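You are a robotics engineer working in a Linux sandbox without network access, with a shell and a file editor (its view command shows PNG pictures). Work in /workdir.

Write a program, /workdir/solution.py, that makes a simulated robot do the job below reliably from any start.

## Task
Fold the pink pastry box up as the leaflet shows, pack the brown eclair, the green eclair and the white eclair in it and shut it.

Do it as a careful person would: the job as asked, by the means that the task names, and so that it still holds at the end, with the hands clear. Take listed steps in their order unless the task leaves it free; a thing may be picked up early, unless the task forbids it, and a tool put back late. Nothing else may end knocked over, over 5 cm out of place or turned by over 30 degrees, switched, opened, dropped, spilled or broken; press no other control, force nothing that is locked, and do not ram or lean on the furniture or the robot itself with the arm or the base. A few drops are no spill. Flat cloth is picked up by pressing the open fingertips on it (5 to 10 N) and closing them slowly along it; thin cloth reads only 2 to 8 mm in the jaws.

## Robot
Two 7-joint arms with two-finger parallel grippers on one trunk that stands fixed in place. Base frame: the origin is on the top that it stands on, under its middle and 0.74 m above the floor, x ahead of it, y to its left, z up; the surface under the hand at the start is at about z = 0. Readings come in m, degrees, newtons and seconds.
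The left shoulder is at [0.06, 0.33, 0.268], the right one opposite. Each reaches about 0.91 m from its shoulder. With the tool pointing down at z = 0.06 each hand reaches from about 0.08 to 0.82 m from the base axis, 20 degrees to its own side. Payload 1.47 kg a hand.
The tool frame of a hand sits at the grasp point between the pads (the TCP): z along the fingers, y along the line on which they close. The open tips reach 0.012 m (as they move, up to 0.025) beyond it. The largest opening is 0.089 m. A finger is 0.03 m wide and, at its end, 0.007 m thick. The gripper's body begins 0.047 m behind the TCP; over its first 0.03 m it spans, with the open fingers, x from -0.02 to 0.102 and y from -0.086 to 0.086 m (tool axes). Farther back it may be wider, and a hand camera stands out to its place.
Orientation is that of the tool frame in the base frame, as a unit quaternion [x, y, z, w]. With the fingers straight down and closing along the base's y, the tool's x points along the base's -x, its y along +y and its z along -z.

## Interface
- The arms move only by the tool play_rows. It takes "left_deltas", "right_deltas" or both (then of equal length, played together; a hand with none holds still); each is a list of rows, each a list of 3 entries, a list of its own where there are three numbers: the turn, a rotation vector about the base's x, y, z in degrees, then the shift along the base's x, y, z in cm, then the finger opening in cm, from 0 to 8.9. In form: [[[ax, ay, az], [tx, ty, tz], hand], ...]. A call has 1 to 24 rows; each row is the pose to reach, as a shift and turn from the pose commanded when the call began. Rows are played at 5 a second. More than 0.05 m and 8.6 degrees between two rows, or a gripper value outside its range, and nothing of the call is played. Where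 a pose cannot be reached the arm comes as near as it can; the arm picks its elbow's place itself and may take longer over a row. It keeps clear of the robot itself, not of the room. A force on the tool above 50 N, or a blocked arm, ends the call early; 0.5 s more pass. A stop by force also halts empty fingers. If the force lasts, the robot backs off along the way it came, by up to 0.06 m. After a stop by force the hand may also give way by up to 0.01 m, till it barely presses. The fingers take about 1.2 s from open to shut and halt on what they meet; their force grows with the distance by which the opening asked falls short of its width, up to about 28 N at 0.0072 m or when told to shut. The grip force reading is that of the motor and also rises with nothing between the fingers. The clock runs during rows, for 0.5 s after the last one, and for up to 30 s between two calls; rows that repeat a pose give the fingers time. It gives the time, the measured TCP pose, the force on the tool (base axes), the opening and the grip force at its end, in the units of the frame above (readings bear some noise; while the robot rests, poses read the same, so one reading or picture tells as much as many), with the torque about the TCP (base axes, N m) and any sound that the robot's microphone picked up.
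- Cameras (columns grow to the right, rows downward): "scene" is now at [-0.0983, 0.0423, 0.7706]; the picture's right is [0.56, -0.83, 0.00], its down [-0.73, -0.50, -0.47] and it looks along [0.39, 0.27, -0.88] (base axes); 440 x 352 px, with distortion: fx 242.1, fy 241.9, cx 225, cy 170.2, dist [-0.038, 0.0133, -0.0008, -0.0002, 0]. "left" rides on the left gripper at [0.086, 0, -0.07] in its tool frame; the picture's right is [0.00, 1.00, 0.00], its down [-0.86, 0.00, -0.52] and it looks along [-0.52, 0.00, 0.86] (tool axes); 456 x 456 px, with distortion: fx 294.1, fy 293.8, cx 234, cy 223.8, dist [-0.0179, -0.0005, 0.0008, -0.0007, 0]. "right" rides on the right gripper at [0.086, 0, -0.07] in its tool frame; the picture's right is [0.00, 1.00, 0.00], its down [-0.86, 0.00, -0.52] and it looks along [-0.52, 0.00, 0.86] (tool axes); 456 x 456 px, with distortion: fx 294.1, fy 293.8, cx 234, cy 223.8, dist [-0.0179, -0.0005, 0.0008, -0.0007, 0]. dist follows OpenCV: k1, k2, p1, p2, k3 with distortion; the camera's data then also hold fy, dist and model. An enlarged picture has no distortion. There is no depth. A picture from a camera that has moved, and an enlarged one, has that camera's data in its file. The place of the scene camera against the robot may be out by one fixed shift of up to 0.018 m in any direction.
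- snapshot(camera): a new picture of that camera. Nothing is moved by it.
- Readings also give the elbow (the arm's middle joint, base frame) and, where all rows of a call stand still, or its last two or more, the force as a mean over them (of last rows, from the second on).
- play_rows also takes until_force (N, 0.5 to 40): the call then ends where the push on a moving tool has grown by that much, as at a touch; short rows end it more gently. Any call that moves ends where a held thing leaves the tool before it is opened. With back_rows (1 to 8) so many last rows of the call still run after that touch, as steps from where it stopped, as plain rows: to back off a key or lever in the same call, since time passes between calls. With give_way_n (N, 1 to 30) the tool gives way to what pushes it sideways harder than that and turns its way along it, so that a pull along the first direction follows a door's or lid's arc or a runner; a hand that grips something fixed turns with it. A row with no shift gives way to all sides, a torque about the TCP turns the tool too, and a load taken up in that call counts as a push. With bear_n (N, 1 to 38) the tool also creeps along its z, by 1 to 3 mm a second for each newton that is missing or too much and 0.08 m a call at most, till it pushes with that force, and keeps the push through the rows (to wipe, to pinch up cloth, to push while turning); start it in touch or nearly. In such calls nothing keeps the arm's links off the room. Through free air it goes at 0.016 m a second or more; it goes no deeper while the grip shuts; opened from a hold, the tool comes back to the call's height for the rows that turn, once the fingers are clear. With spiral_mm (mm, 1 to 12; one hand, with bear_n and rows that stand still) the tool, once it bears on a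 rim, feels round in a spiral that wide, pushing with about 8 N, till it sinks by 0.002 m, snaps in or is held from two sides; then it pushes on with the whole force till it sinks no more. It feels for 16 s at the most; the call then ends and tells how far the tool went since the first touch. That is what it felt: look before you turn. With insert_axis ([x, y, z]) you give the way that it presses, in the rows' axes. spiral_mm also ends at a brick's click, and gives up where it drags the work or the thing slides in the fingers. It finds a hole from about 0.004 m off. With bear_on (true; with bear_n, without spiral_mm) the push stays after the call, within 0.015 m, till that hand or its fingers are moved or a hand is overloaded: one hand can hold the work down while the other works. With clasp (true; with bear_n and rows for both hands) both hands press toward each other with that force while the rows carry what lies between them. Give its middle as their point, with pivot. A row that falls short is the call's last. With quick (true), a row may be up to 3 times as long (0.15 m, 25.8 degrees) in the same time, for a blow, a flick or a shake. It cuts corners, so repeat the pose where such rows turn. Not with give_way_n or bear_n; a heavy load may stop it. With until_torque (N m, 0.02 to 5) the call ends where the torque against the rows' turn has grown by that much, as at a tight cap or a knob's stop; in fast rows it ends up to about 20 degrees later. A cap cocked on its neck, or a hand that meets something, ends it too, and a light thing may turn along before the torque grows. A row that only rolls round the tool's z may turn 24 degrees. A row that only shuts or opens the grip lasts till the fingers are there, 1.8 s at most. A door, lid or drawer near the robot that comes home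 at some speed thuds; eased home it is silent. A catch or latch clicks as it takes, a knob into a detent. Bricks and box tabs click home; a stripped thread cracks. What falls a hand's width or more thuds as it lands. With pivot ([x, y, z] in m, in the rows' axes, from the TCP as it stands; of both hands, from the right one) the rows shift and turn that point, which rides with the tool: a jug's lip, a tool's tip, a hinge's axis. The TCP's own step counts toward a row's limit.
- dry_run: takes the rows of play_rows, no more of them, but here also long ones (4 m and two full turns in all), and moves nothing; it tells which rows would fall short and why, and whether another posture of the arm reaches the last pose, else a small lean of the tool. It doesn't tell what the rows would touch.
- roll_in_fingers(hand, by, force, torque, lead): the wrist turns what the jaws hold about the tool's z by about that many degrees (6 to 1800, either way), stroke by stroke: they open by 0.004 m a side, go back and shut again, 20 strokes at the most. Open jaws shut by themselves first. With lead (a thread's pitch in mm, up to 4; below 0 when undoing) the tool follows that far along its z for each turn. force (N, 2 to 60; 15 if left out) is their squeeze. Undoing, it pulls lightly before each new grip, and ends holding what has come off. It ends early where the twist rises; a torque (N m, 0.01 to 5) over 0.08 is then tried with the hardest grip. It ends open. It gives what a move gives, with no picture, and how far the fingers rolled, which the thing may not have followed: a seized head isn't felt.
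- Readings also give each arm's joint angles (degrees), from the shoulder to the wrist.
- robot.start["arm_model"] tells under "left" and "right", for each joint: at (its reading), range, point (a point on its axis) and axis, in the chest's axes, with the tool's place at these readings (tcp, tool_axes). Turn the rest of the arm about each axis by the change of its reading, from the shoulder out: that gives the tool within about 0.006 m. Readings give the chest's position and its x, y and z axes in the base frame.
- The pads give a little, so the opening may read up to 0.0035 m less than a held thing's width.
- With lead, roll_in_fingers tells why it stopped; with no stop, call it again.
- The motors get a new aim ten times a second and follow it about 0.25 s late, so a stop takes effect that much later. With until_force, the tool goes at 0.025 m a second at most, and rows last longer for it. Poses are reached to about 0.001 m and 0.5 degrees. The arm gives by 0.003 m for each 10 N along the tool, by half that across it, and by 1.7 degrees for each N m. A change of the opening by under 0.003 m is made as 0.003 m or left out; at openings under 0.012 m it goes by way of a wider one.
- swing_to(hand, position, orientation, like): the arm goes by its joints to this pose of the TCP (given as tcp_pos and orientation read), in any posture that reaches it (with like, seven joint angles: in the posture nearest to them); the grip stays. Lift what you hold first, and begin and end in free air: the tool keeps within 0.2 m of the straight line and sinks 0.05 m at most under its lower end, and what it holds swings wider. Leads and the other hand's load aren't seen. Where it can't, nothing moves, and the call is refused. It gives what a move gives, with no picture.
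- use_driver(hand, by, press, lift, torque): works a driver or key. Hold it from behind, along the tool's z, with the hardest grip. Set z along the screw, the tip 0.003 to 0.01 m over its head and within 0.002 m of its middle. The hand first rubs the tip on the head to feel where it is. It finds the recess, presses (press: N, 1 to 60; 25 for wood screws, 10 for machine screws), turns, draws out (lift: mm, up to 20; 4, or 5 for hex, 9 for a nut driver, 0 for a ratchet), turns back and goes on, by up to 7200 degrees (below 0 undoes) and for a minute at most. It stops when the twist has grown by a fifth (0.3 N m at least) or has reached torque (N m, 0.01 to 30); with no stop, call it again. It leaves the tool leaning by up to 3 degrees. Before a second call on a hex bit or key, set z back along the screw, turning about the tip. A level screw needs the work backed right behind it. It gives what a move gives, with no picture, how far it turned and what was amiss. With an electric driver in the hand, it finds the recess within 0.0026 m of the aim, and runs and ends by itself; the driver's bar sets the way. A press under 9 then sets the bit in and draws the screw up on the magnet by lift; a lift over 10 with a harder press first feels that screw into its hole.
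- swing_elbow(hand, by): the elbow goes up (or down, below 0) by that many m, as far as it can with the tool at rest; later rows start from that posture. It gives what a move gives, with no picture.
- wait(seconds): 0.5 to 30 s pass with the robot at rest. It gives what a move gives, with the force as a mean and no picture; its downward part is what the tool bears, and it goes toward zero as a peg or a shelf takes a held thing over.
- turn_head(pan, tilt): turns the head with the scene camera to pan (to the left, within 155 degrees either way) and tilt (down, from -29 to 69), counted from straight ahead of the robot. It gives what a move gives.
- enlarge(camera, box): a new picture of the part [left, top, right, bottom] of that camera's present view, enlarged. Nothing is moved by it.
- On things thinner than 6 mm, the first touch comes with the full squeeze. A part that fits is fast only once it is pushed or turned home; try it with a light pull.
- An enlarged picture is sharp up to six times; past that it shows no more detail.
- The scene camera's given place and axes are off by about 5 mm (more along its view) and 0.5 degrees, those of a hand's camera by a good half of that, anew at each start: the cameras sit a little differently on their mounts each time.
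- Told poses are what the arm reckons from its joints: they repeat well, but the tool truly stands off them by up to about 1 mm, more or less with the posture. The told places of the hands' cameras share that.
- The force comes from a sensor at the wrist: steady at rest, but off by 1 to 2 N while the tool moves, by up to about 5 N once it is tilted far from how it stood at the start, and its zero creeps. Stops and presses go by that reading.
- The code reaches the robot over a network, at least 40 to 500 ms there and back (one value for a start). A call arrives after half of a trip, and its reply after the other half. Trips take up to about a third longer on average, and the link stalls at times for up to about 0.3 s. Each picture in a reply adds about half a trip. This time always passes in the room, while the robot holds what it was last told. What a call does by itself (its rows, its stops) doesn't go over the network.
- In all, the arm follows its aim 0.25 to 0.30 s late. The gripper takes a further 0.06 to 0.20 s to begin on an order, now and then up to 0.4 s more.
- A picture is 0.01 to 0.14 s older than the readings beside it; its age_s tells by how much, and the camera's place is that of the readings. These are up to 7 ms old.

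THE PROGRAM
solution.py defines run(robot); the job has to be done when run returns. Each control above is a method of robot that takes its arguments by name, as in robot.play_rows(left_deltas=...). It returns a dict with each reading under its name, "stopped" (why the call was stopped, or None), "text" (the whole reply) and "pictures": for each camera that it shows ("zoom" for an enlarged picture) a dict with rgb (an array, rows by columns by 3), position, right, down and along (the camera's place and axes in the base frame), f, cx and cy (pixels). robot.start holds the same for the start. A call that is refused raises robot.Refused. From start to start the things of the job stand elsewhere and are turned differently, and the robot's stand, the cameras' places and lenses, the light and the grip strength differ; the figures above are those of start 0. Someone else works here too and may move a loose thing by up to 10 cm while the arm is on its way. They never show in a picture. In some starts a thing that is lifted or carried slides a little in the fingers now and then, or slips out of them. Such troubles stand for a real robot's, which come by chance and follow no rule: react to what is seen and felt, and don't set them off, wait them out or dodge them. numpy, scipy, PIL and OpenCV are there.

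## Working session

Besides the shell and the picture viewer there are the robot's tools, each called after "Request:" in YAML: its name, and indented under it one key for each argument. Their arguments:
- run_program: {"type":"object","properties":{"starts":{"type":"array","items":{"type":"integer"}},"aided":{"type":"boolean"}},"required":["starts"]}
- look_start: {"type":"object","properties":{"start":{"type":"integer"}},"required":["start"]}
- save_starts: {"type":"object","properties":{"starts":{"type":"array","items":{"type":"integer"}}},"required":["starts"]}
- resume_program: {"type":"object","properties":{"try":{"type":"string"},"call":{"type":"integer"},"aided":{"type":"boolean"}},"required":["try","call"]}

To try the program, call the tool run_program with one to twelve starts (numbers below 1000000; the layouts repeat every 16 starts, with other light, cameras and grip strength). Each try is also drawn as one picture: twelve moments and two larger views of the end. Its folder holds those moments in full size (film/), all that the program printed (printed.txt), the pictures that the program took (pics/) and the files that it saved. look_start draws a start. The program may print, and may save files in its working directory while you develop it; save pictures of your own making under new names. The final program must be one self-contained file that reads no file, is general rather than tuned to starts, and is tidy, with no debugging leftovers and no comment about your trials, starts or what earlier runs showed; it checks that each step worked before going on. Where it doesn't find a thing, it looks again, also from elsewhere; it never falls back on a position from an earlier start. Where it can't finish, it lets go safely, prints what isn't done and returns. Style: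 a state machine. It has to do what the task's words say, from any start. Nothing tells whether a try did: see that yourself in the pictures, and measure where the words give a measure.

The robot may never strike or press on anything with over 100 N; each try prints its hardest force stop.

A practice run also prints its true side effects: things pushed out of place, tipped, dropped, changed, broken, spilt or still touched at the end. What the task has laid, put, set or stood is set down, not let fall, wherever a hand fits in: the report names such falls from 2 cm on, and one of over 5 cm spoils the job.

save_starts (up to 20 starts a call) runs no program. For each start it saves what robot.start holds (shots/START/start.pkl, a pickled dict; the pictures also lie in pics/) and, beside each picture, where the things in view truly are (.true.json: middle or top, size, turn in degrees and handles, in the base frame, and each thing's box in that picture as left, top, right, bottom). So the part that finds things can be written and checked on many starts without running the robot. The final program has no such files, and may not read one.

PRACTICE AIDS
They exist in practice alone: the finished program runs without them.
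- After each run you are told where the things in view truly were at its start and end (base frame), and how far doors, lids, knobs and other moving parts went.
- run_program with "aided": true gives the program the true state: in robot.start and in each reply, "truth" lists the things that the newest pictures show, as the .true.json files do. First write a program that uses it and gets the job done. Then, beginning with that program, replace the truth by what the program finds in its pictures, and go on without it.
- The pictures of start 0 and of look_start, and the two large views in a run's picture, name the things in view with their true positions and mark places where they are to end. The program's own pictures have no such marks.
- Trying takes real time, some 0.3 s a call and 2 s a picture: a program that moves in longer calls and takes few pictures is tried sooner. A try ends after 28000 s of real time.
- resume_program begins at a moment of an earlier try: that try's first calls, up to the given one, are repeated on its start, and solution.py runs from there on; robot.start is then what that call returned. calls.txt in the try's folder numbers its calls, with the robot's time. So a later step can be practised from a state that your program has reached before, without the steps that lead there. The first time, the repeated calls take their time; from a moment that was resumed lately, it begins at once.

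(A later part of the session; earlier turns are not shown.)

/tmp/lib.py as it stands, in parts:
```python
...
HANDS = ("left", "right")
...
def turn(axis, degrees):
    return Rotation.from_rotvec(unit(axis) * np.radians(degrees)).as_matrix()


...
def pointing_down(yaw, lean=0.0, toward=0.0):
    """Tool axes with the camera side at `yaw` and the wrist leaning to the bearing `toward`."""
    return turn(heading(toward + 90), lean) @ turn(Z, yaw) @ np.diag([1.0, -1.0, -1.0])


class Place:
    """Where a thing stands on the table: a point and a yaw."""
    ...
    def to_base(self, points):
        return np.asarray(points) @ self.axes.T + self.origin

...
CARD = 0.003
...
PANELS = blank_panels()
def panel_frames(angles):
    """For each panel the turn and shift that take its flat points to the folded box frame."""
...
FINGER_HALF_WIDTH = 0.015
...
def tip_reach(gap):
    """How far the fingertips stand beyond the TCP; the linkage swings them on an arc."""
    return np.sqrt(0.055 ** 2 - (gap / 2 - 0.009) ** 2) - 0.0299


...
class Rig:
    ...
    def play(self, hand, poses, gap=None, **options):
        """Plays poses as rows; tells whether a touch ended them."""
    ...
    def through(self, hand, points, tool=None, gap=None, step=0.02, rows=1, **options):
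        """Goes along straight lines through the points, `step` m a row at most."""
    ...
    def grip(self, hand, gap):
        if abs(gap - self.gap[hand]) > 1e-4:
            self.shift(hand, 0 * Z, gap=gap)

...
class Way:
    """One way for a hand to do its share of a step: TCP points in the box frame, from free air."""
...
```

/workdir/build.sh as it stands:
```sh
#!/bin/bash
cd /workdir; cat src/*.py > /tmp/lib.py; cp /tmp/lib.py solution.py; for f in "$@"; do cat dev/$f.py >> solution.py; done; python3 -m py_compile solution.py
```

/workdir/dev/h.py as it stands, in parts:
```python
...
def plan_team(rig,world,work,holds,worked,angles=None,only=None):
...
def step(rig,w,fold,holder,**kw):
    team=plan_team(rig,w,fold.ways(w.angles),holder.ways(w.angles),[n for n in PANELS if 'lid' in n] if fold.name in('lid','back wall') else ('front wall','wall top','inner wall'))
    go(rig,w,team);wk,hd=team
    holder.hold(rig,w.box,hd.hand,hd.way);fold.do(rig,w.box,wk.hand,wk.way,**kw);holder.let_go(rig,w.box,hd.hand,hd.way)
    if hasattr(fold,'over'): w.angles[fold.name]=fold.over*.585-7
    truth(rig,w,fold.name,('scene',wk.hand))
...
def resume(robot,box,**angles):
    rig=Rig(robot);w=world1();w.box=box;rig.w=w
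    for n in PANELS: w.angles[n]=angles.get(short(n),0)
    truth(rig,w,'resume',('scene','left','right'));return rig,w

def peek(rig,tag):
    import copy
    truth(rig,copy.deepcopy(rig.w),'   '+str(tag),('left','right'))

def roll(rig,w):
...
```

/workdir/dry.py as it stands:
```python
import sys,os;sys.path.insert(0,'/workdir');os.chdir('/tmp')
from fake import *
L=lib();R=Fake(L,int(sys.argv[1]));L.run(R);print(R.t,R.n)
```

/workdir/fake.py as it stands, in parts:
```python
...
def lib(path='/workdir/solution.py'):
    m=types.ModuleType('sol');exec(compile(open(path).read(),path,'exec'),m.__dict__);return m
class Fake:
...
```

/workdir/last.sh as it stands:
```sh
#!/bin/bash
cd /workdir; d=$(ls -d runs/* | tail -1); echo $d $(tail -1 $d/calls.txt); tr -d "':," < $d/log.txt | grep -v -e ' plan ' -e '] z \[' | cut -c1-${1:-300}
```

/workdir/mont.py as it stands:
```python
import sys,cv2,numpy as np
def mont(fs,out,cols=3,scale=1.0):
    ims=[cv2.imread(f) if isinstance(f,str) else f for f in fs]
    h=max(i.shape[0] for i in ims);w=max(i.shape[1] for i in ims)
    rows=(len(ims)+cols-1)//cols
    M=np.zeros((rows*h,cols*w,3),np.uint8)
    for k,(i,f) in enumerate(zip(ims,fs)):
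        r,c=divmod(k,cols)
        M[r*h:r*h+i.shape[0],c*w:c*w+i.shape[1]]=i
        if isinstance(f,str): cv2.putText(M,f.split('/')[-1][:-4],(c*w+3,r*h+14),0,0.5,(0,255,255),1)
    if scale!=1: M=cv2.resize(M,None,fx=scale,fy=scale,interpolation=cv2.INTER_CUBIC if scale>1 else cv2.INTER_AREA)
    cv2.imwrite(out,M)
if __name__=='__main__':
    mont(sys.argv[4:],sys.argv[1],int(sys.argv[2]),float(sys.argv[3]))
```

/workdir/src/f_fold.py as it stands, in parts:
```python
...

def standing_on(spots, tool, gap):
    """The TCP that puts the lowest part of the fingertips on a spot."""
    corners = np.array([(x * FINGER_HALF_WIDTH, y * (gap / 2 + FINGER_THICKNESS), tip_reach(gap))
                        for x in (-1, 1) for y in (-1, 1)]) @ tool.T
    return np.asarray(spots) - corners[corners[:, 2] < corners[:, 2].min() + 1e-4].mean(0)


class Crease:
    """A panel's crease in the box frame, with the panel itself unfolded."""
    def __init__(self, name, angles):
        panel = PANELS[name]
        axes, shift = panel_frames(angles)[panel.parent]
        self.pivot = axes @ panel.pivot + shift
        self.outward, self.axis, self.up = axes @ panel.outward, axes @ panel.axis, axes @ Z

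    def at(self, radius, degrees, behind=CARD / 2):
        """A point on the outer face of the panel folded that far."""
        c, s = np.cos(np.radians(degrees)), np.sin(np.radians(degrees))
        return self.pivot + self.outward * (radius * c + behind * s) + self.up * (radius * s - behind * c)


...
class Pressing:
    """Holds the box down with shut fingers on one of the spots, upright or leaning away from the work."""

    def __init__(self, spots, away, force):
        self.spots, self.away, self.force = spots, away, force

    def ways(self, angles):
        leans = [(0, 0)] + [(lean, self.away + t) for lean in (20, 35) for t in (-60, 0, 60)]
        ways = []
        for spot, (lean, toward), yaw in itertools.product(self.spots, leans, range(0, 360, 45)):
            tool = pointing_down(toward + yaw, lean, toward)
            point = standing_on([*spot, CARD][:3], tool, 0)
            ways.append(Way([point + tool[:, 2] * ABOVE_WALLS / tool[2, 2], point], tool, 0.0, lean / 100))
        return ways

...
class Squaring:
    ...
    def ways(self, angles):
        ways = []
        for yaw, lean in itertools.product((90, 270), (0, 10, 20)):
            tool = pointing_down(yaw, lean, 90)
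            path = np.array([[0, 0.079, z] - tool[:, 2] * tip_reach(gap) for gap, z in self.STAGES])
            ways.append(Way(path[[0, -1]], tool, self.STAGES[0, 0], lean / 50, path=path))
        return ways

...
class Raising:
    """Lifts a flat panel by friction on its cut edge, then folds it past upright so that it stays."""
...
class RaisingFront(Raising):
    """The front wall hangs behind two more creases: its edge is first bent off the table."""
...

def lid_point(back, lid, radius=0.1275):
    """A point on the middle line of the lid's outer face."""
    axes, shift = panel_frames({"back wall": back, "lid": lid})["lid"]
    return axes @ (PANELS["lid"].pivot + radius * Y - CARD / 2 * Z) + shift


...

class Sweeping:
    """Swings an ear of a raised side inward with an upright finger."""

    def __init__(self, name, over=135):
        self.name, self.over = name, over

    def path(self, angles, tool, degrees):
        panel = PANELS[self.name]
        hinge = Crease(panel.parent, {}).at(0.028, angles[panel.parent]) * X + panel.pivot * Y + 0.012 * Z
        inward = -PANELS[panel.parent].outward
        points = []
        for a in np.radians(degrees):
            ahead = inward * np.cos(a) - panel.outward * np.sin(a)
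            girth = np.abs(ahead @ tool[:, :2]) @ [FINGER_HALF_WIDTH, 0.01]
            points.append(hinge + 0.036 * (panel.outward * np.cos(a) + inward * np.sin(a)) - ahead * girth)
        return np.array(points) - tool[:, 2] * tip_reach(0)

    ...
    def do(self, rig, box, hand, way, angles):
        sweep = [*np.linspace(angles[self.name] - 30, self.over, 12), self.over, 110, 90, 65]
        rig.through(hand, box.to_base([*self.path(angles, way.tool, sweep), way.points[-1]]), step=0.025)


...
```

```bash
cd /workdir && grep -n "snapshot" runs/041_start1/calls.txt | tail -8 | tr '\n' ';' && python3 - <<'E'
import re
s=open('src/f_fold.py').read()
a=s.index('def lid_point');b=s.index('class Sweeping')
new='''def lid_frame(back, lid):
    return panel_frames({"back wall": back, "lid": lid})["lid"]


class RaisingBack:
    """Takes the lid by a wing and swings it up with the back wall."""

    name = "back wall"
    GAP = 0.024

    def ways(self, angles):
        ways = []
        for word, yaw, lean in itertools.product(HANDS, (90, 270), (25, 38, 50)):
            wing = Crease(word + " lid wing", {})
            tool = turn(wing.axis, 8) @ pointing_down(yaw, lean, 90)
            point = wing.at(0.028, 97, 0) + 0.006 * Y - tool[:, 2] * tip_reach(0)
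            frames = [lid_frame(a, -a / 8) for a in np.linspace(0, 90, 16)]
            poses = [(axes @ point + shift, axes @ tool) for axes, shift in frames]
            keys = [(point + 0.05 * Z, tool), *poses[::5], (poses[-1][0] + 0.03 * Z, poses[-1][1])]
            ways.append(Way(*zip(*keys), self.GAP, poses=poses))
        return ways

    def do(self, rig, box, hand, way):
        rig.through(hand, box.to_base(way.points[1]))
        rig.grip(hand, 0)
        peek(rig,'pinch')
        rig.play(hand, [(box.to_base(point), box.axes @ tool) for point, tool in way.poses])
        peek(rig,'over')
        rig.grip(hand, self.GAP)
        rig.through(hand, box.to_base(way.points[-1]))


class Shutting:
    """Pushes the lid over from behind and presses it home."""

    name = "lid"
    # angles of the back wall and the lid, and where on the lid the finger bears
    STAGES = [(33, 0, 0.15), (35, 0, 0.118), (60, 3, 0.115), (85, 8, 0.112), (90, 25, 0.108), (90, 45, 0.104),
              (88, 60, 0.1), (86, 69, 0.097), (86, 76, 0.095), (86, 84, 0.095), (90, 90, 0.1), (90, 93, 0.102)]

    def ways(self, angles):
        ways = []
        for yaw, (lean, toward) in itertools.product(range(0, 360, 90), ((20, 90), (40, 90), (35, 45), (35, 135))):
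            tool = pointing_down(yaw, lean, toward)
            path = []
            for back, lid, radius in self.STAGES:
                axes, shift = lid_frame(back, lid)
                spot = PANELS["lid"].pivot + radius * Y - CARD / 2 * Z
                path.append(standing_on(axes @ spot + shift, tool, 0, -axes[:, 2]))
            path = np.array(path)
            ways.append(Way([path[0] + 0.04 * Z + 0.02 * Y, *path[[0, 3, 6, -1]], path[-1] + 0.04 * Z], tool, 0.0, path=path))
        return ways

    def do(self, rig, box, hand, way):
        for k,p in enumerate(way.path):
            rig.through(hand, box.to_base(p), step=0.012)
            if k>2: peek(rig,k)
        rig.through(hand, box.to_base(way.points[-1]), step=0.008)


'''
s=s[:a]+new+s[b:]
s=s.replace('''def standing_on(spots, tool, gap):
    """The TCP that puts the lowest part of the fingertips on a spot."""''','''def standing_on(spots, tool, gap, normal=Z):
    """The TCP that puts the foremost part of the fingertips on a spot of a surface."""''')
s=s.replace("corners[corners[:, 2] < corners[:, 2].min() + 1e-4].mean(0)","corners[corners @ normal < (corners @ normal).min() + 1e-4].mean(0)")
open('src/f_fold.py','w').write(s)
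E
cat > dev/t3.py <<'E'
def main(robot):
    rig,w=resume(robot,Place(.271,-.018,2.5),rs=89,ls=89,lfe=90,rfe=90,lbe=75,rbe=75,fw=90,iw=90,wt=90,llw=96,rlw=96,lf=97)
    step(rig,w,RaisingBack(),Pressing([(-.04,-.03),(.04,-.03)],-90,25))
    if 'truth' not in robot.start: w.angles['back wall']=48
    step(rig,w,Shutting(),Pressing([(0,-.067,.055)],-90,20))
E
./build.sh h t3 && python3 dry.py 1; grep -e plan -e 'z \[' -e TROU /tmp/log.txt | cut -c1-200
```

```text
224:224 404.2 s snapshot;225:225 404.5 s snapshot;241:241 441.2 s snapshot;242:242 441.5 s snapshot;244:244 444.6 s snapshot;245:245 445.0 s snapshot;249:249 452.0 s snapshot;250:250 452.4 s snapshot;0 3
  plan left 14 150 inf
  plan right 16 150 inf
TROUBLE no team ['main:1026']
```

```bash
cd /workdir && cat > /tmp/q.py <<'E'
import sys,os;sys.path.insert(0,'/workdir');os.chdir('/tmp')
from fake import *
L=lib();R=Fake(L,1)
rig,w=L.resume(R,L.Place(.271,-.018,2.5),rs=89,ls=89,lfe=90,rfe=90,lbe=75,rbe=75,fw=90,iw=90,wt=90,llw=96,rlw=96,lf=97)
lid=[n for n in L.PANELS if 'lid' in n]
def test(tag,W,H,worked=lid):
    try:
        t=L.plan_team(rig,w,W,H,worked);print(tag,[(c.hand,round(c.cost,2),c.way.tool[:,2].round(2).tolist(),c.way.tool[:,0].round(1).tolist(),c.way.points[-1].round(3).tolist()) for c in t])
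    except L.Trouble: print(tag,'none')
test('side',L.RaisingBack().ways(w.angles),L.Pressing([(-.02,-.03),(-.02,.0)],180,25).ways(0)+L.Pressing([(.02,-.03),(.02,0)],0,25).ways(0))
test('top',L.RaisingBack().ways(w.angles),L.Pressing([(-.06,-.066,.055)],210,25).ways(0)+L.Pressing([(.06,-.066,.055)],-30,25).ways(0))
test('mid',L.RaisingBack().ways(w.angles),L.Pressing([(0,-.066,.055)],270,25).ways(0))
w.angles['back wall']=48
test('shut',L.Shutting().ways(w.angles),L.Pressing([(0,-.066,.055)],270,25).ways(0))
E
python3 /tmp/q.py
```

```text
side [('right', np.float64(0.93), [0.13, -0.42, -0.9], [0.1, 0.9, -0.4], [0.066, 0.036, 0.171]), ('left', np.float64(0.71), [0.34, -0.0, -0.94], [-0.7, -0.7, -0.2], [-0.015, 0.007, 0.031])]
top [('right', np.float64(0.93), [0.13, -0.42, -0.9], [0.1, 0.9, -0.4], [0.066, 0.036, 0.171]), ('left', np.float64(0.7), [0.3, -0.17, -0.94], [-0.5, -0.9, 0.0], [-0.063, -0.064, 0.08])]
mid none
shut none
```

```bash
cd /workdir && python3 - <<'E'
s=open('src/f_fold.py').read()
s=s.replace('''    def __init__(self, spots, away, force):
        self.spots, self.away, self.force = spots, away, force
''','''    def __init__(self, spots, away, force, leans=(20, 35)):
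        self.spots, self.away, self.force, self.leans = spots, away, force, leans
''').replace("for lean in (20, 35) for t","for lean in self.leans for t")
open('src/f_fold.py','w').write(s)
E
cat > dev/t3.py <<'E'
def main(robot):
    rig,w=resume(robot,Place(.271,-.018,2.5),rs=89,ls=89,lfe=90,rfe=90,lbe=75,rbe=75,fw=90,iw=90,wt=90,llw=96,rlw=96,lf=97)
    step(rig,w,RaisingBack(),Pressing([(-.02,-.03),(-.02,0)],180,20))
    if 'truth' not in robot.start: w.angles['back wall']=48
    step(rig,w,Shutting(),Pressing([(0,-.067,.055)],-90,15,(35,50)))
E
./build.sh h t3 && python3 dry.py 1; grep -e plan -e 'z \[' -e TROU /tmp/log.txt | cut -c1-200
```

```text
64.23024816013636 69
  plan left 14 150 2.79
  plan right 16 150 2.9
   left [  55.  -32.  -60.  171.   52.   30. -140.] z [ 0.09 -0.77 -0.64] x [-0.11 -0.64  0.76] 1.82 1.4
   right [  4. -40.  73. 158.  35.  34. -92.] z [ 0.34 -0.   -0.94] x [-0.66  0.71 -0.24] 0.95 1.4
  plan left 40 150 3.64
  plan right 0 0 inf
   left [  20.   -8.  -49.  153. -144.  -57.  -52.] z [-0.   -0.64 -0.77] x [-1.  0. -0.] 1.44 0.8
   right [-14.  15.  29. 120.  25.  87. -12.] z [-0.66  0.38 -0.64] x [ 0.75  0.39 -0.54] 0.93 0.8
```

Request:
resume_program:
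  try: "041_start1"
  call: 225
  aided: true

```text
start 1: the program ran to its end; ended at 494 s after 72 calls; force stops 0; side effects: none; picture: runs/042_start1/film.png
truly, at the start (base frame, m): pink pastry box middle [0.204, -0.129, 0.002], turned -20.0 degrees; eclair middle [0.161, -0.476, 0.017], turned -180.0 degrees; pink pastry box inside top [0.205, -0.128, 0.003], turned -20.0 degrees; eclair middle [0.095, -0.48, 0.017], turned -177.0 degrees; eclair middle [0.029, -0.484, 0.017], turned -174.0 degrees; pink pastry box right back ear middle [0.332, -0.075, 0.002], turned to 0.0 degrees (shut 90.0, open 0.0); pink pastry box right lid wing middle [0.354, 0.016, 0.002], turned to 0.0 degrees (shut 90.0, open 0.0); pink pastry box right side middle [0.301, -0.164, 0.002], turned to -0.0 degrees (shut 90.0, open 0.0); pink pastry box lid middle [0.267, 0.044, 0.002], turned to 0.0 degrees (shut 90.0, open 0.0); pink pastry box back wall middle [0.236, -0.04, 0.002], turned to -0.0 degrees (shut 90.0, open 0.0); pink pastry box lid flap middle [0.296, 0.124, 0.002], turned to 0.0 degrees (shut 90.0, open 0.0); pink pastry box right front ear middle [0.268, -0.253, 0.002], turned to -0.0 degrees (shut 90.0, open 0.0); eclair tray middle [0.095, -0.48, 0.005], turned -177.0 degrees; pink pastry box left lid wing middle [0.182, 0.078, 0.002], turned to 0.0 degrees (shut 90.0, open 0.0); pink pastry box front wall middle [0.172, -0.219, 0.002], turned to -0.0 degrees (shut 90.0, open 0.0); pink pastry box left back ear middle [0.14, -0.006, 0.002], turned to 0.0 degrees (shut 90.0, open 0.0)
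truly, at the end (base frame, m): pink pastry box middle [0.273, -0.024, 0.002], turned -1.0 degrees; eclair middle [0.161, -0.476, 0.017], turned -180.0 degrees; pink pastry box inside top [0.273, -0.022, 0.003], turned -1.0 degrees; eclair middle [0.095, -0.48, 0.017], turned -177.0 degrees; eclair middle [0.029, -0.484, 0.017], turned -174.0 degrees; pink pastry box wall top middle [0.271, -0.09, 0.054], turned to 74.5 degrees (shut 90.0, open 0.0); pink pastry box inner wall middle [0.271, -0.086, 0.029], turned to 104.4 degrees (shut 90.0, open 0.0); pink pastry box front wall middle [0.271, -0.093, 0.027], turned to 89.7 degrees (shut 90.0, open 0.0); pink pastry box right front ear middle [0.319, -0.09, 0.028], turned to 89.9 degrees (shut 90.0, open 0.0); pink pastry box left side middle [0.195, -0.022, 0.027], turned to 88.4 degrees (shut 90.0, open 0.0); pink pastry box right side middle [0.35, -0.025, 0.027], turned to 88.4 degrees (shut 90.0, open 0.0); pink pastry box right back ear middle [0.324, 0.047, 0.028], turned to 77.0 degrees (shut 90.0, open 0.0); pink pastry box left back ear middle [0.224, 0.052, 0.028], turned to 72.1 degrees (shut 90.0, open 0.0); pink pastry box back wall middle [0.275, 0.071, 0.002], turned to 1.3 degrees (shut 90.0, open 0.0); pink pastry box lid middle [0.277, 0.155, 0.028], turned to 21.9 degrees (shut 90.0, open 0.0); pink pastry box left lid wing middle [0.207, 0.152, 0.047], turned to 96.0 degrees (shut 90.0, open 0.0)
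truly, parts that move: pink pastry box right back ear turns from 90 (shut) to 0 (open) degrees: 0 at the start, 0 to 77 on the way, 77 at the end; pink pastry box right lid wing turns from 90 (shut) to 0 (open) degrees: 0 at the start, 0 to 172 on the way, 93.7 at the end; pink pastry box right side turns from 90 (shut) to 0 (open) degrees: -0 at the start, -0 to 89.1 on the way, 88.4 at the end; pink pastry box lid turns from 90 (shut) to 0 (open) degrees: 0 at the start, 0 to 65.4 on the way, 21.9 at the end; pink pastry box back wall turns from 90 (shut) to 0 (open) degrees: -0 at the start, -0.2 to 17.8 on the way, 1.3 at the end; pink pastry box lid flap turns from 90 (shut) to 0 (open) degrees: 0 at the start, 0 to 172 on the way, 96.2 at the end; pink pastry box right front ear turns from 90 (shut) to 0 (open) degrees: -0 at the start, -0 to 89.9 on the way, 89.9 at the end; pink pastry box left lid wing turns from 90 (shut) to 0 (open) degrees: 0 at the start, 0 to 172 on the way, 96 at the end
```

```bash
cd /workdir && ./last.sh
```

```text
runs/042_start1 297 494.0 s snapshot
resume t 404.5 271 -18 2.5 {fw 89 wt 86 iw 93 lf 97 ls 89 lbe 72 llw 96 rs 89 rfe 90 rbe 76 rlw 96} FL -2 -2 -2 FR 0 0 0
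   pinch t 428.4 271 -18 2.5 {lfe 90 rlw 97} FL -5 -1 20 FR -1 0 0
   over t 433.0 272 -39 -2.8 tilt 11 {wt 75 iw 104 bw 18 l 65 ls 88 lbe 75 rlw 94} FL 1 -4 24 FR 6 10 -5
back wall t 440.7 273 -24 -1.3 {bw 2 l 22 lbe 72 rbe 77} FL -2 -1 -2 FR -1 0 1
   3 t 472.2 273 -24 -1.3 {} FL -1 0 -1 FR 1 1 14
   4 t 474.4 273 -24 -1.3 {} FL -1 0 -1 FR 0 1 14
   5 t 476.7 273 -24 -1.3 {} FL -1 0 -1 FR 0 1 14
   6 t 478.5 273 -24 -1.3 {} FL -1 0 -1 FR 0 1 14
   7 t 480.4 273 -24 -1.3 {} FL -1 0 -1 FR 1 0 14
   8 t 482.0 273 -24 -1.3 {} FL -1 0 -1 FR 0 0 14
   9 t 483.8 273 -24 -1.3 {} FL -1 0 -1 FR 0 0 14
   10 t 485.6 273 -24 -1.3 {} FL -1 0 -1 FR 0 0 14
   11 t 487.3 273 -24 -1.3 {} FL -1 0 -1 FR 0 0 14
lid t 493.5 273 -24 -1.3 {} FL -1 0 -1 FR 0 0 0
```

```bash
cd /workdir && sed -n 226,252p runs/042_start1/calls.txt | tr '\n' ';'; cat runs/042_start1/printed.txt | head -5; ls runs/042_start1/pics | grep png | tr '\n' ' ' | cut -c1-400; cd runs/042_start1/pics; python3 ../../../mont.py /tmp/m.png 4 0.7 $(ls *.png | sed -n '7,10p')
```

```text
226 404.8 s snapshot;227 405.1 s snapshot;228 405.5 s snapshot;229 408.6 s play_rows;230 410.9 s swing_to;231 413.0 s swing_to;232 414.3 s swing_to;233 415.7 s swing_to;234 417.0 s swing_to;235 418.9 s swing_to;236 420.5 s play_rows;237 423.0 s play_rows;238 425.4 s play_rows;239 426.8 s play_rows;240 428.4 s play_rows;241 428.6 s snapshot;242 428.9 s snapshot;243 433.0 s play_rows;244 433.2 s snapshot;245 433.6 s snapshot;246 436.3 s play_rows;247 437.5 s play_rows;248 439.1 s play_rows;249 440.7 s play_rows;250 440.9 s snapshot;251 441.2 s snapshot;252 444.1 s play_rows;272_right.png 273_scene.png 274_left.png 275_right.png 289_left.png 290_right.png 292_left.png 293_right.png 298_scene.png 299_right.png 316_left.png 317_right.png 319_left.png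 320_right.png 322_left.png 323_right.png 325_left.png 326_right.png 328_left.png 329_right.png 331_left.png 332_right.png 334_left.png 335_right.png 337_left.png 338_right.png 340_left.png 341_right.png 346_scene.png 347_le
```

View /tmp/m.png

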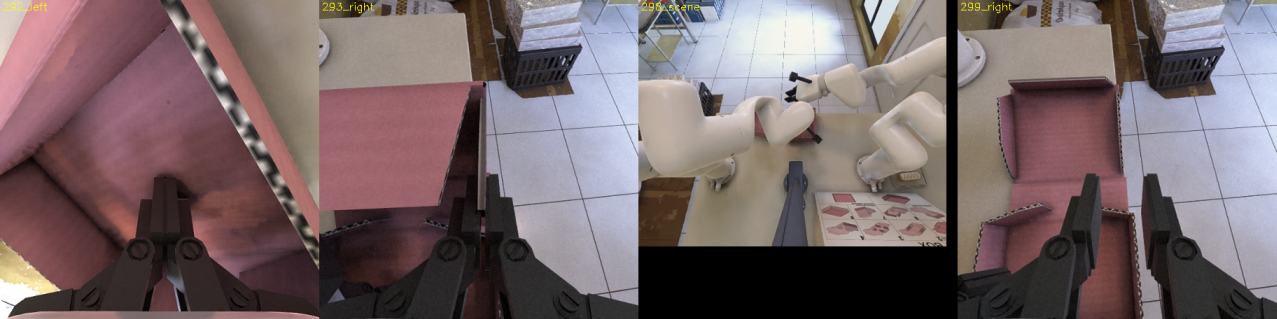

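```bash
cd /workdir && python3 - <<'E'
s=open('src/f_fold.py').read()
s=s.replace('''        hinge = Crease(panel.parent, {}).at(0.028, angles[panel.parent]) * X + panel.pivot * Y + 0.012 * Z
        inward = -PANELS[panel.parent].outward
        points = []
        for a in np.radians(degrees):
''','''        side, inward = Crease(panel.parent, {}), -PANELS[panel.parent].outward
        points = []
        for a, height in zip(np.radians(degrees), np.interp(degrees, (60, 130), (0.028, 0.012))):
            hinge = side.at(height, angles[panel.parent], 0) * X + panel.pivot * Y + 0.012 * Z
''').replace("[FINGER_HALF_WIDTH, 0.01]","[FINGER_HALF_WIDTH, 0.008] + CARD / 2")
s=s.replace("[*np.linspace(angles[self.name] - 30, self.over, 12), self.over, 110, 90, 65]","[*np.linspace(angles[self.name] - 30, self.over, 12), *np.linspace(self.over, 65, 5)]")
s=s.replace("[0, 0.079, z]","[0, 0.07, z]")
open('src/f_fold.py','w').write(s)
E
cat > dev/t3.py <<'E'
def main(robot):
    rig,w=resume(robot,Place(.271,-.018,2.5),rs=68,ls=68,lfe=75,rfe=75,lbe=75,rbe=75)
    dry='truth' not in robot.start
    for n in ('left back ear','right back ear'):
        step(rig,w,Sweeping(n,164),Pressing([(0,-.15)],-90,12),angles=dict(w.angles))
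    step(rig,w,RaisingFront(),Pressing([(-.03,.045),(.03,.045),(0,.05)],90,34))
    roll(rig,w)
    step(rig,w,Raising('left lid wing',172,(.0145,),5),Pressing([(.03,.17),(.03,.22)],0,34))
    step(rig,w,Raising('right lid wing',172,(-.0145,),5),Pressing([(-.02,.17),(-.02,.22)],180,34))
    step(rig,w,Raising('lid flap',172,(0,),5),Pressing([(0,.14),(0,.16)],-90,34))
    step(rig,w,RaisingBack(),Pressing([(-.02,-.03),(-.02,0)],180,20))
    if dry: w.angles['back wall']=48
    step(rig,w,Shutting(),Pressing([(0,-.066,.055)],-90,15,(35,50)))
E
./build.sh h t3 && python3 dry.py 1; grep -e TROU /tmp/log.txt | cut -c1-200
```

```text
287.157234090504 215
```

Request:
resume_program:
  try: "025_start1"
  call: 96
  aided: true

```text
start 1: the program ran to its end; ended at 496 s after 167 calls; force stops 1, the hardest at 50 N; side effects: sus box is still touched; sus box right dust is still touched; picture: runs/043_start1/film.png
truly, at the start (base frame, m): pink pastry box middle [0.204, -0.129, 0.002], turned -20.0 degrees; eclair middle [0.161, -0.476, 0.017], turned -180.0 degrees; pink pastry box inside top [0.205, -0.128, 0.003], turned -20.0 degrees; eclair middle [0.095, -0.48, 0.017], turned -177.0 degrees; eclair middle [0.029, -0.484, 0.017], turned -174.0 degrees; pink pastry box right back ear middle [0.332, -0.075, 0.002], turned to 0.0 degrees (shut 90.0, open 0.0); pink pastry box right lid wing middle [0.354, 0.016, 0.002], turned to 0.0 degrees (shut 90.0, open 0.0); pink pastry box right side middle [0.301, -0.164, 0.002], turned to -0.0 degrees (shut 90.0, open 0.0); pink pastry box lid middle [0.267, 0.044, 0.002], turned to 0.0 degrees (shut 90.0, open 0.0); pink pastry box back wall middle [0.236, -0.04, 0.002], turned to -0.0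 degrees (shut 90.0, open 0.0); pink pastry box lid flap middle [0.296, 0.124, 0.002], turned to 0.0 degrees (shut 90.0, open 0.0); pink pastry box right front ear middle [0.268, -0.253, 0.002], turned to -0.0 degrees (shut 90.0, open 0.0); eclair tray middle [0.095, -0.48, 0.005], turned -177.0 degrees; pink pastry box left lid wing middle [0.182, 0.078, 0.002], turned to 0.0 degrees (shut 90.0, open 0.0); pink pastry box front wall middle [0.172, -0.219, 0.002], turned to -0.0 degrees (shut 90.0, open 0.0); pink pastry box left back ear middle [0.14, -0.006, 0.002], turned to 0.0 degrees (shut 90.0, open 0.0)
truly, at the end (base frame, m): pink pastry box middle [0.272, -0.02, 0.002], turned 2.0 degrees; pink pastry box inside top [0.272, -0.018, 0.003], turned 2.0 degrees; eclair middle [0.029, -0.484, 0.017], turned -174.0 degrees; pink pastry box right lid wing middle [0.336, 0.138, 0.084], turned to 97.9 degrees (shut 90.0, open 0.0); pink pastry box left side middle [0.195, -0.022, 0.027], turned to 88.2 degrees (shut 90.0, open 0.0); pink pastry box left back ear middle [0.221, 0.048, 0.028], turned to 82.4 degrees (shut 90.0, open 0.0); pink pastry box inner wall middle [0.275, -0.082, 0.029], turned to 104.0 degrees (shut 90.0, open 0.0); pink pastry box front wall middle [0.275, -0.089, 0.027], turned to 89.7 degrees (shut 90.0, open 0.0); pink pastry box wall top middle [0.275, -0.086, 0.053], turned to 74.9 degrees (shut 90.0, open 0.0); pink pastry box left front ear middle [0.227, -0.087, 0.028], turned to 90.0 degrees (shut 90.0, open 0.0); pink pastry box lid middle [0.267, 0.144, 0.067], turned to 5.3 degrees (shut 90.0, open 0.0); pink pastry box lid flap middle [0.266, 0.181, 0.121], turned to 96.5 degrees (shut 90.0, open 0.0); pink pastry box back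 wall middle [0.269, 0.071, 0.015], turned to 31.6 degrees (shut 90.0, open 0.0); pink pastry box right back ear middle [0.319, 0.051, 0.028], turned to 82.5 degrees (shut 90.0, open 0.0); pink pastry box right side middle [0.35, -0.017, 0.027], turned to 88.3 degrees (shut 90.0, open 0.0); pink pastry box right front ear middle [0.323, -0.084, 0.028], turned to 90.0 degrees (shut 90.0, open 0.0)
truly, parts that move: pink pastry box right back ear turns from 90 (shut) to 0 (open) degrees: 0 at the start, 0 to 82.7 on the way, 82.5 at the end; pink pastry box right lid wing turns from 90 (shut) to 0 (open) degrees: 0 at the start, 0 to 172 on the way, 97.9 at the end; pink pastry box right side turns from 90 (shut) to 0 (open) degrees: -0 at the start, -0 to 90.6 on the way, 88.3 at the end; pink pastry box lid turns from 90 (shut) to 0 (open) degrees: 0 at the start, -0.2 to 5.3 on the way, 5.3 at the end; pink pastry box back wall turns from 90 (shut) to 0 (open) degrees: -0 at the start, -0.8 to 31.9 on the way, 31.6 at the end; pink pastry box lid flap turns from 90 (shut) to 0 (open) degrees: 0 at the start, 0 to 172 on the way, 96.5 at the end; pink pastry box right front ear turns from 90 (shut) to 0 (open) degrees: -0 at the start, -0 to 125.3 on the way, 90 at the end; pink pastry box left lid wing turns from 90 (shut) to 0 (open) degrees: 0 at the start, 0 to 172 on the way, 96.4 at the end
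```

```bash
cd /workdir && ./last.sh | grep -v edge
```

```text
runs/043_start1 263 495.6 s play_rows
resume t 179.4 271 -18 1.3 {ls 68 lfe 76 lbe 72 rs 64 rfe 75 rbe 77} FL 0 0 0 FR 0 0 0
left back ear t 200.6 271 -18 1.3 {ls 62 lbe 80} FL 0 0 0 FR 0 0 0
right back ear t 219.3 271 -18 1.3 {rs 60 rbe 81} FL 0 0 -1 FR 0 0 0
   bent t 245.1 271 -18 1.3 {iw 17} FL 0 4 34 FR 0 0 0
   over t 254.7 271 -18 1.2 {fw 101 wt 15 iw 46 ls 66 lfe 125 rs 66 rfe 125} FL 0 4 34 FR -1 0 8
front wall t 261.3 271 -18 1.2 {fw 52 wt 3 iw 22 lfe 76 rfe 75} FL 1 0 0 FR 0 0 0
   squared t 278.2 271 -18 1.2 {fw 48 ls 90 rs 90 rfe 87} FL -1 0 3 FR 0 0 0
   pinched 0.0136 t 292.6 272 -19 1.4 {fw 91 wt 43 iw 128 lfe 90 rfe 90} FL -1 0 2 FR 0 2 7
  NOTE heard  click click
   open t 326.1 271 -18 1.5 {fw 90 wt 81 iw 98 ls 89 lbe 79} FL -3 -2 -3 FR 0 0 0
rolled t 328.1 271 -18 1.5 {} FL -3 -2 -3 FR 0 0 0
   over t 369.9 273 -19 1.8 {llw 172} FL 10 -1 30 FR -2 2 4
left lid wing t 376.3 272 -18 1.8 {llw 96} FL 2 0 1 FR 0 0 0
   over t 406.9 272 -19 2.5 {rs 89 rlw 172} FL 2 -1 5 FR -8 3 32
right lid wing t 413.2 272 -19 2.4 {rlw 97} FL 0 0 -1 FR 0 0 1
   over t 463.7 272 -20 2.3 {lf 172} FL 0 -9 29 FR -1 2 6
lid flap t 470.2 272 -18 2.5 {lf 96} FL -2 -2 -2 FR 0 0 0
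   pinch t 492.5 272 -19 2.4 {rlw 98} FL -4 -2 17 FR -1 0 0
  NOTE stops so far  1 the hardest at 50 N
TROUBLE stopped in row 10 (left hand) the force on the tool passed its limit at 50 N (the readings are from after the stop); the commanded pose is now the measured one [main1034 step990 do799 play344]
```

```bash
cd /workdir && tail -8 runs/043_start1/log.txt | cut -c1-200 | head -5; tail -8 runs/043_start1/calls.txt | tr '\n' ';'; ls runs/043_start1/film; python3 -c "
import cv2;i=cv2.imread('runs/043_start1/film.png');print(i.shape)"
```

```text
lid flap t 470.2 272 -18 2.5 {'lf': 96} FL -2 -2 -2 FR 0 0 0
  plan left 14 150 2.91
  plan right 16 150 2.28
   right [ 46.  53.  40.  68. -43.  94.  -4.] z [ 0.13 -0.42 -0.9 ] x [ 0.06  0.91 -0.42] 0.35 1.2
   left [ -2. -26.  76. 151.  12.  32. -68.] z [ 0.34 -0.   -0.94] x [-0.66 -0.71 -0.24] 0.67 1.2
256 484.8 s play_rows;257 487.1 s play_rows;258 489.5 s play_rows;259 490.9 s play_rows;260 492.5 s play_rows;261 492.7 s snapshot;262 493.0 s snapshot;263 495.6 s play_rows;00_178s.png
01_191s.png
02_216s.png
03_233s.png
04_261s.png
05_291s.png
06_328s.png
07_369s.png
08_397s.png
09_437s.png
10_470s.png
11_496s.png
(1000, 1280, 3)
```

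```bash
cd /workdir && python3 -c "
import cv2;i=cv2.imread('runs/043_start1/film.png');cv2.imwrite('/tmp/m.png',i[520:])"
```

```text
(no output)
```

View /tmp/m.png

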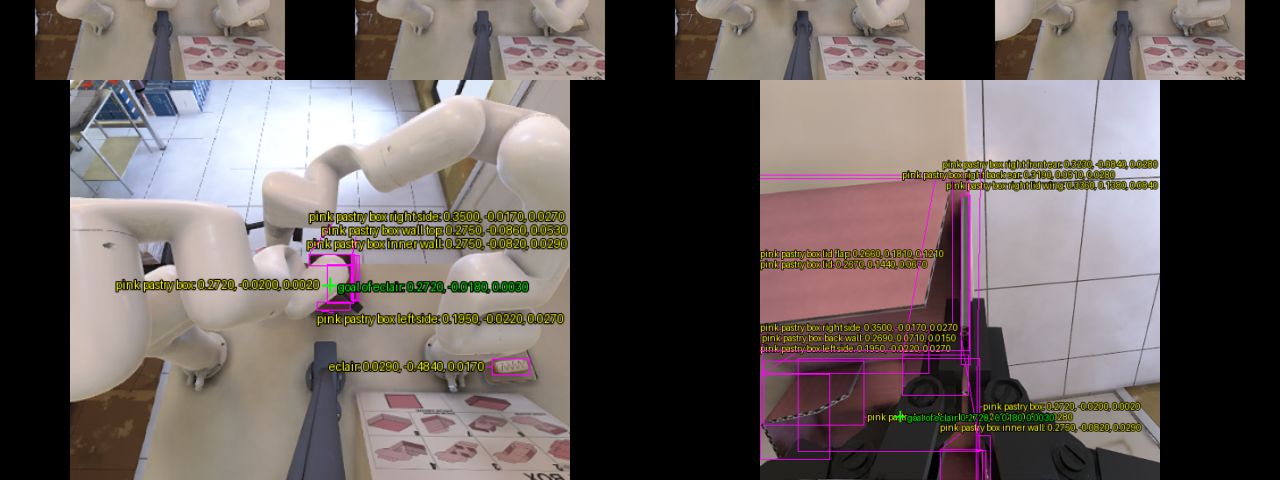

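```bash
cd /workdir && grep -e ' 470\.' -e ' 471\.' runs/043_start1/calls.txt | tr '\n' ';'; python3 - <<'E'
s=open('src/f_fold.py').read()
a=s.index('class RaisingBack');b=s.index('class Sweeping')
new='''class Lifting:
    """Takes the lid by a wing and swings it off the table with the back wall."""

    name = "back wall"
    GAP = 0.024

    def ways(self, angles):
        ways = []
        for word, yaw, lean in itertools.product(HANDS, (90, 270), (10, 25, 40)):
            wing = Crease(word + " lid wing", {})
            tool = turn(wing.axis, 8) @ pointing_down(yaw, lean, 90)
            point = wing.at(0.026, 97, 0) + 0.01 * Y - tool[:, 2] * tip_reach(0)
            poses = [(axes @ point + shift, axes @ tool) for axes, shift in map(lid_frame, np.linspace(0, 42, 10))]
            keys = [(point + 0.05 * Z, tool), *poses[::3], (poses[-1][0] + 0.02 * Z, poses[-1][1])]
            ways.append(Way(*zip(*keys), self.GAP, poses=poses))
        return ways

    def do(self, rig, box, hand, way):
        rig.through(hand, box.to_base(way.points[1]))
        rig.grip(hand, 0)
        rig.play(hand, [(box.to_base(point), box.axes @ tool) for point, tool in way.poses])
        peek(rig,'over')
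        rig.grip(hand, self.GAP)
        rig.through(hand, box.to_base(way.points[-1]))


class Pushing:
    """Pushes the lid up and over from behind."""

    # angles of the back wall and the lid, and where on the lid the finger bears
    UPRIGHT = [(50, 3, 0.115), (68, 5, 0.114), (85, 8, 0.112), (90, 18, 0.11)]
    SHUT = UPRIGHT + [(90, 32, 0.107), (90, 45, 0.104), (88, 60, 0.1), (86, 69, 0.097), (86, 76, 0.095),
                      (86, 84, 0.095), (90, 90, 0.1), (90, 93, 0.102)]

    def __init__(self, name, stages):
        self.name, self.stages = name, stages

    def ways(self, angles):
        under = min(angles["back wall"] + 0.7 * angles["lid"] - 8, 36)
        stages = [(under, 0, 0.145), (under, 0, 0.118), (under / 2 + 25, 0, 0.116)] + self.stages
        ways = []
        for yaw, lean, toward in itertools.product(range(0, 360, 90), (20, 35, 48), (55, 90, 125)):
            tool = pointing_down(yaw, lean, toward)
            if under + np.degrees(np.arctan2(-tool[1, 2], -tool[2, 2])) < 42:
                continue
            path = []
            for back, lid, radius in stages:
                axes, shift = lid_frame(back, lid)
                spot = PANELS["lid"].pivot + radius * Y - CARD / 2 * Z
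                path.append(standing_on(axes @ spot + shift, tool, 0, -axes[:, 2]))
            ways.append(Way([path[0] - 0.06 * tool[:, 2], *path[:-1:2], path[-1], path[-1] - 0.04 * tool[:, 2]],
                            tool, 0.0, abs(toward - 90) / 100, path=np.array(path)))
        return ways

    def do(self, rig, box, hand, way):
        for k,p in enumerate(way.path):
            rig.through(hand, box.to_base(p), step=0.012)
            if k>3: peek(rig,k)
        if self.name == "back wall":
            rig.through(hand, box.to_base([*way.path[:2:-1], way.path[3] - 0.05 * way.tool[:, 2]]), step=0.012)
        else:
            rig.through(hand, box.to_base(way.points[-1]), step=0.008)


'''
s=s[:a]+new+s[b:]
s=s.replace("def lid_frame(back, lid):","def lid_frame(back, lid=0):")
open('src/f_fold.py','w').write(s)
E
cat > dev/t3.py <<'E'
def main(robot):
    rig,w=resume(robot,Place(.271,-.018,2.5),rs=89,ls=89,lfe=90,rfe=90,lbe=80,rbe=80,fw=90,iw=90,wt=90,llw=96,rlw=96,lf=97)
    dry='truth' not in robot.start
    top=Pressing([(0,-.066,.055)],-90,15,(35,50))
    step(rig,w,Lifting(),Pressing([(-.02,-.03),(.02,-.03)],-90,20))
    if dry: w.angles['back wall']=17
    step(rig,w,Pushing('back wall',Pushing.UPRIGHT),top)
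    if dry: w.angles['back wall']=48
    step(rig,w,Pushing('lid',Pushing.SHUT),top)
E
./build.sh h t3 && python3 dry.py 1; grep -e plan -e TROU /tmp/log.txt | cut -c1-200
```

```text
246 470.2 s play_rows;247 470.5 s snapshot;248 470.8 s snapshot;95.43223738866544 100
  plan left 40 150 1.8
  plan right 39 150 1.65
  plan left 40 150 1.03
  plan right 0 0 inf
  plan left 40 150 2.74
  plan right 19 150 inf
```

Request:
resume_program:
  try: "043_start1"
  call: 248
  aided: true

```text
start 1: the program ran to its end; ended at 528 s after 36 calls; force stops 1, the hardest at 75 N; side effects: sus box roll is still touched; picture: runs/044_start1/film.png
truly, at the start (base frame, m): pink pastry box middle [0.204, -0.129, 0.002], turned -20.0 degrees; eclair middle [0.161, -0.476, 0.017], turned -180.0 degrees; pink pastry box inside top [0.205, -0.128, 0.003], turned -20.0 degrees; eclair middle [0.095, -0.48, 0.017], turned -177.0 degrees; eclair middle [0.029, -0.484, 0.017], turned -174.0 degrees; pink pastry box right back ear middle [0.332, -0.075, 0.002], turned to 0.0 degrees (shut 90.0, open 0.0); pink pastry box right lid wing middle [0.354, 0.016, 0.002], turned to 0.0 degrees (shut 90.0, open 0.0); pink pastry box right side middle [0.301, -0.164, 0.002], turned to -0.0 degrees (shut 90.0, open 0.0); pink pastry box lid middle [0.267, 0.044, 0.002], turned to 0.0 degrees (shut 90.0, open 0.0); pink pastry box back wall middle [0.236, -0.04, 0.002], turned to -0.0 degrees (shut 90.0, open 0.0); pink pastry box lid flap middle [0.296, 0.124, 0.002], turned to 0.0 degrees (shut 90.0, open 0.0); pink pastry box right front ear middle [0.268, -0.253, 0.002], turned to -0.0 degrees (shut 90.0, open 0.0); eclair tray middle [0.095, -0.48, 0.005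], turned -177.0 degrees; pink pastry box left lid wing middle [0.182, 0.078, 0.002], turned to 0.0 degrees (shut 90.0, open 0.0); pink pastry box front wall middle [0.172, -0.219, 0.002], turned to -0.0 degrees (shut 90.0, open 0.0); pink pastry box left back ear middle [0.14, -0.006, 0.002], turned to 0.0 degrees (shut 90.0, open 0.0)
truly, at the end (base frame, m): pink pastry box middle [0.272, -0.018, 0.002], turned 2.0 degrees; pink pastry box inside top [0.272, -0.016, 0.003], turned 2.0 degrees; eclair middle [0.029, -0.484, 0.017], turned -174.0 degrees; pink pastry box wall top middle [0.274, -0.084, 0.053], turned to 76.6 degrees (shut 90.0, open 0.0); pink pastry box inner wall middle [0.274, -0.08, 0.029], turned to 102.4 degrees (shut 90.0, open 0.0); pink pastry box front wall middle [0.275, -0.087, 0.027], turned to 89.7 degrees (shut 90.0, open 0.0); pink pastry box left front ear middle [0.227, -0.085, 0.028], turned to 90.0 degrees (shut 90.0, open 0.0); pink pastry box right front ear middle [0.322, -0.081, 0.028], turned to 90.0 degrees (shut 90.0, open 0.0); pink pastry box lid flap middle [0.262, 0.223, 0.048], turned to 96.6 degrees (shut 90.0, open 0.0); pink pastry box left side middle [0.195, -0.021, 0.027], turned to 88.5 degrees (shut 90.0, open 0.0); pink pastry box right side middle [0.349, -0.015, 0.027], turned to 88.5 degrees (shut 90.0, open 0.0); pink pastry box lid middle [0.264, 0.165, 0.019], turned to -2.2 degrees (shut 90.0, open 0.0); pink pastry box left lid wing middle [0.195, 0.163, 0.038], turned to 96.5 degrees (shut 90.0, open 0.0); pink pastry box right lid wing middle [0.334, 0.168, 0.038], turned to 95.9 degrees (shut 90.0, open 0.0); pink pastry box right back ear middle [0.318, 0.054, 0.028], turned to 80.9 degrees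 (shut 90.0, open 0.0); pink pastry box left back ear middle [0.22, 0.051, 0.028], turned to 80.3 degrees (shut 90.0, open 0.0)
truly, parts that move: pink pastry box right back ear turns from 90 (shut) to 0 (open) degrees: 0 at the start, 0 to 84.5 on the way, 80.9 at the end; pink pastry box right lid wing turns from 90 (shut) to 0 (open) degrees: 0 at the start, 0 to 172 on the way, 95.9 at the end; pink pastry box right side turns from 90 (shut) to 0 (open) degrees: -0 at the start, -0 to 90.6 on the way, 88.5 at the end; pink pastry box lid turns from 90 (shut) to 0 (open) degrees: 0 at the start, -2.3 to 1.4 on the way, -2.2 at the end; pink pastry box back wall turns from 90 (shut) to 0 (open) degrees: -0 at the start, -0.9 to 41.3 on the way, 9.9 at the end; pink pastry box lid flap turns from 90 (shut) to 0 (open) degrees: 0 at the start, 0 to 172 on the way, 96.6 at the end; pink pastry box right front ear turns from 90 (shut) to 0 (open) degrees: -0 at the start, -0 to 125.3 on the way, 90 at the end; pink pastry box left lid wing turns from 90 (shut) to 0 (open) degrees: 0 at the start, 0 to 172 on the way, 96.5 at the end
```

```bash
cd /workdir && ./last.sh | grep -v edge
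```

```text
runs/044_start1 284 528.3 s play_rows
resume t 470.7 272 -18 2.5 {wt 81 iw 98 lf 97 ls 89 lbe 79 llw 96 rs 89 rbe 80 rlw 96} FL -2 -2 -2 FR 0 0 0
   over t 492.4 272 -18 2.3 {fw 90 wt 77 iw 102 bw 41 l 1 lfe 90 lbe 84 rbe 84 rlw 98} FL 0 -4 17 FR 0 1 -2
back wall t 498.6 272 -18 2.3 {bw 10 l -2 lbe 80 rbe 81 rlw 96} FL -1 -1 -2 FR 0 0 1
  NOTE stops so far  1 the hardest at 75 N
TROUBLE stopped in row 6 (left hand) the force on the tool passed its limit at 75 N (the readings are from after the stop); the commanded pose is now the measured one [main1038 step998 do833 through368 play344]
```

```bash
cd /workdir && python3 - <<'E'
s=open('src/f_fold.py').read()
s=s.replace("(90, 270), (10, 25, 40))","(90, 270), (22, 35, 48))").replace("np.linspace(0, 42, 10))]","np.linspace(0, 60, 16))]")
s=s.replace('''under = min(angles["back wall"] + 0.7 * angles["lid"] - 8, 36)''','''under = min(angles["back wall"] + 0.7 * angles["lid"] - 6, 36)''')
s=s.replace('''            ways.append(Way([path[0] - 0.06 * tool[:, 2], *path[:-1:2]''','''            if path[1][2] < standing_on(0.002 * Z, tool, 0)[2]:
                continue
            ways.append(Way([path[0] - 0.06 * tool[:, 2], *path[:-1:2]''')
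open('src/f_fold.py','w').write(s)
E
sed -i "s/=17$/=22/" dev/t3.py
./build.sh h t3 && python3 dry.py 1; grep -e plan -e TROU /tmp/log.txt | cut -c1-200
```

```text
92.33009687127245 96
  plan left 19 150 2.77
  plan right 25 150 inf
  plan left 40 150 0.89
  plan right 0 0 inf
  plan left 40 150 2.8
  plan right 19 150 inf
```

Request:
resume_program:
  try: "043_start1"
  call: 248
  aided: true

```text
start 1: the program ran to its end; ended at 592 s after 90 calls; force stops 1, the hardest at 59 N; side effects: sus box roll is still touched; sus box lid is still touched; sus box flap is still touched; picture: runs/045_start1/film.png
truly, at the start (base frame, m): pink pastry box middle [0.204, -0.129, 0.002], turned -20.0 degrees; eclair middle [0.161, -0.476, 0.017], turned -180.0 degrees; pink pastry box inside top [0.205, -0.128, 0.003], turned -20.0 degrees; eclair middle [0.095, -0.48, 0.017], turned -177.0 degrees; eclair middle [0.029, -0.484, 0.017], turned -174.0 degrees; pink pastry box right back ear middle [0.332, -0.075, 0.002], turned to 0.0 degrees (shut 90.0, open 0.0); pink pastry box right lid wing middle [0.354, 0.016, 0.002], turned to 0.0 degrees (shut 90.0, open 0.0); pink pastry box right side middle [0.301, -0.164, 0.002], turned to -0.0 degrees (shut 90.0, open 0.0); pink pastry box lid middle [0.267, 0.044, 0.002], turned to 0.0 degrees (shut 90.0, open 0.0); pink pastry box back wall middle [0.236, -0.04, 0.002], turned to -0.0 degrees (shut 90.0, open 0.0); pink pastry box lid flap middle [0.296, 0.124, 0.002], turned to 0.0 degrees (shut 90.0, open 0.0); pink pastry box right front ear middle [0.268, -0.253, 0.002], turned to -0.0 degrees (shut 90.0, open 0.0); eclair tray middle [0.095, -0.48, 0.005], turned -177.0 degrees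; pink pastry box left lid wing middle [0.182, 0.078, 0.002], turned to 0.0 degrees (shut 90.0, open 0.0); pink pastry box front wall middle [0.172, -0.219, 0.002], turned to -0.0 degrees (shut 90.0, open 0.0); pink pastry box left back ear middle [0.14, -0.006, 0.002], turned to 0.0 degrees (shut 90.0, open 0.0)
truly, at the end (base frame, m): pink pastry box middle [0.273, -0.022, 0.002], turned 2.0 degrees; eclair middle [0.161, -0.476, 0.017], turned -180.0 degrees; eclair middle [0.029, -0.484, 0.017], turned -174.0 degrees; pink pastry box wall top middle [0.275, -0.088, 0.053], turned to 83.8 degrees (shut 90.0, open 0.0); pink pastry box lid middle [0.273, -0.016, 0.062], turned to 81.4 degrees (shut 90.0, open 0.0); pink pastry box lid flap middle [0.275, -0.077, 0.051], turned to 104.6 degrees (shut 90.0, open 0.0); pink pastry box front wall middle [0.275, -0.091, 0.027], turned to 89.4 degrees (shut 90.0, open 0.0); pink pastry box inner wall middle [0.275, -0.084, 0.028], turned to 95.4 degrees (shut 90.0, open 0.0); pink pastry box right front ear middle [0.323, -0.086, 0.028], turned to 89.6 degrees (shut 90.0, open 0.0); pink pastry box left lid wing middle [0.203, -0.024, 0.044], turned to 96.4 degrees (shut 90.0, open 0.0); pink pastry box right lid wing middle [0.344, -0.02, 0.044], turned to 93.9 degrees (shut 90.0, open 0.0); pink pastry box left side middle [0.196, -0.024, 0.027], turned to 88.8 degrees (shut 90.0, open 0.0); pink pastry box back wall middle [0.271, 0.047, 0.027], turned to 90.0 degrees (shut 90.0, open 0.0); pink pastry box right side middle [0.35, -0.019, 0.027], turned to 88.8 degrees (shut 90.0, open 0.0); eclair tray middle [0.095, -0.48, 0.005], turned -177.0 degrees; leaflet middle [-0.13, -0.284, 0.133], turned 89.0 degrees
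truly, parts that move: pink pastry box right back ear turns from 90 (shut) to 0 (open) degrees: 0 at the start, 0 to 90 on the way, 89.6 at the end; pink pastry box right lid wing turns from 90 (shut) to 0 (open) degrees: 0 at the start, 0 to 98.3 on the way, 93.9 at the end; pink pastry box right side turns from 90 (shut) to 0 (open) degrees: -0 at the start, -0 to 88.8 on the way, 88.8 at the end; pink pastry box lid turns from 90 (shut) to 0 (open) degrees: 0 at the start, 0 to 81.4 on the way, 81.4 at the end; pink pastry box back wall turns from 90 (shut) to 0 (open) degrees: -0 at the start, -0 to 90.5 on the way, 90 at the end; pink pastry box lid flap turns from 90 (shut) to 0 (open) degrees: 0 at the start, 0 to 105.6 on the way, 104.6 at the end; pink pastry box right front ear turns from 90 (shut) to 0 (open) degrees: -0 at the start, -0 to 90.5 on the way, 89.6 at the end; pink pastry box left lid wing turns from 90 (shut) to 0 (open) degrees: 0 at the start, 0 to 96.5 on the way, 96.4 at the end
```

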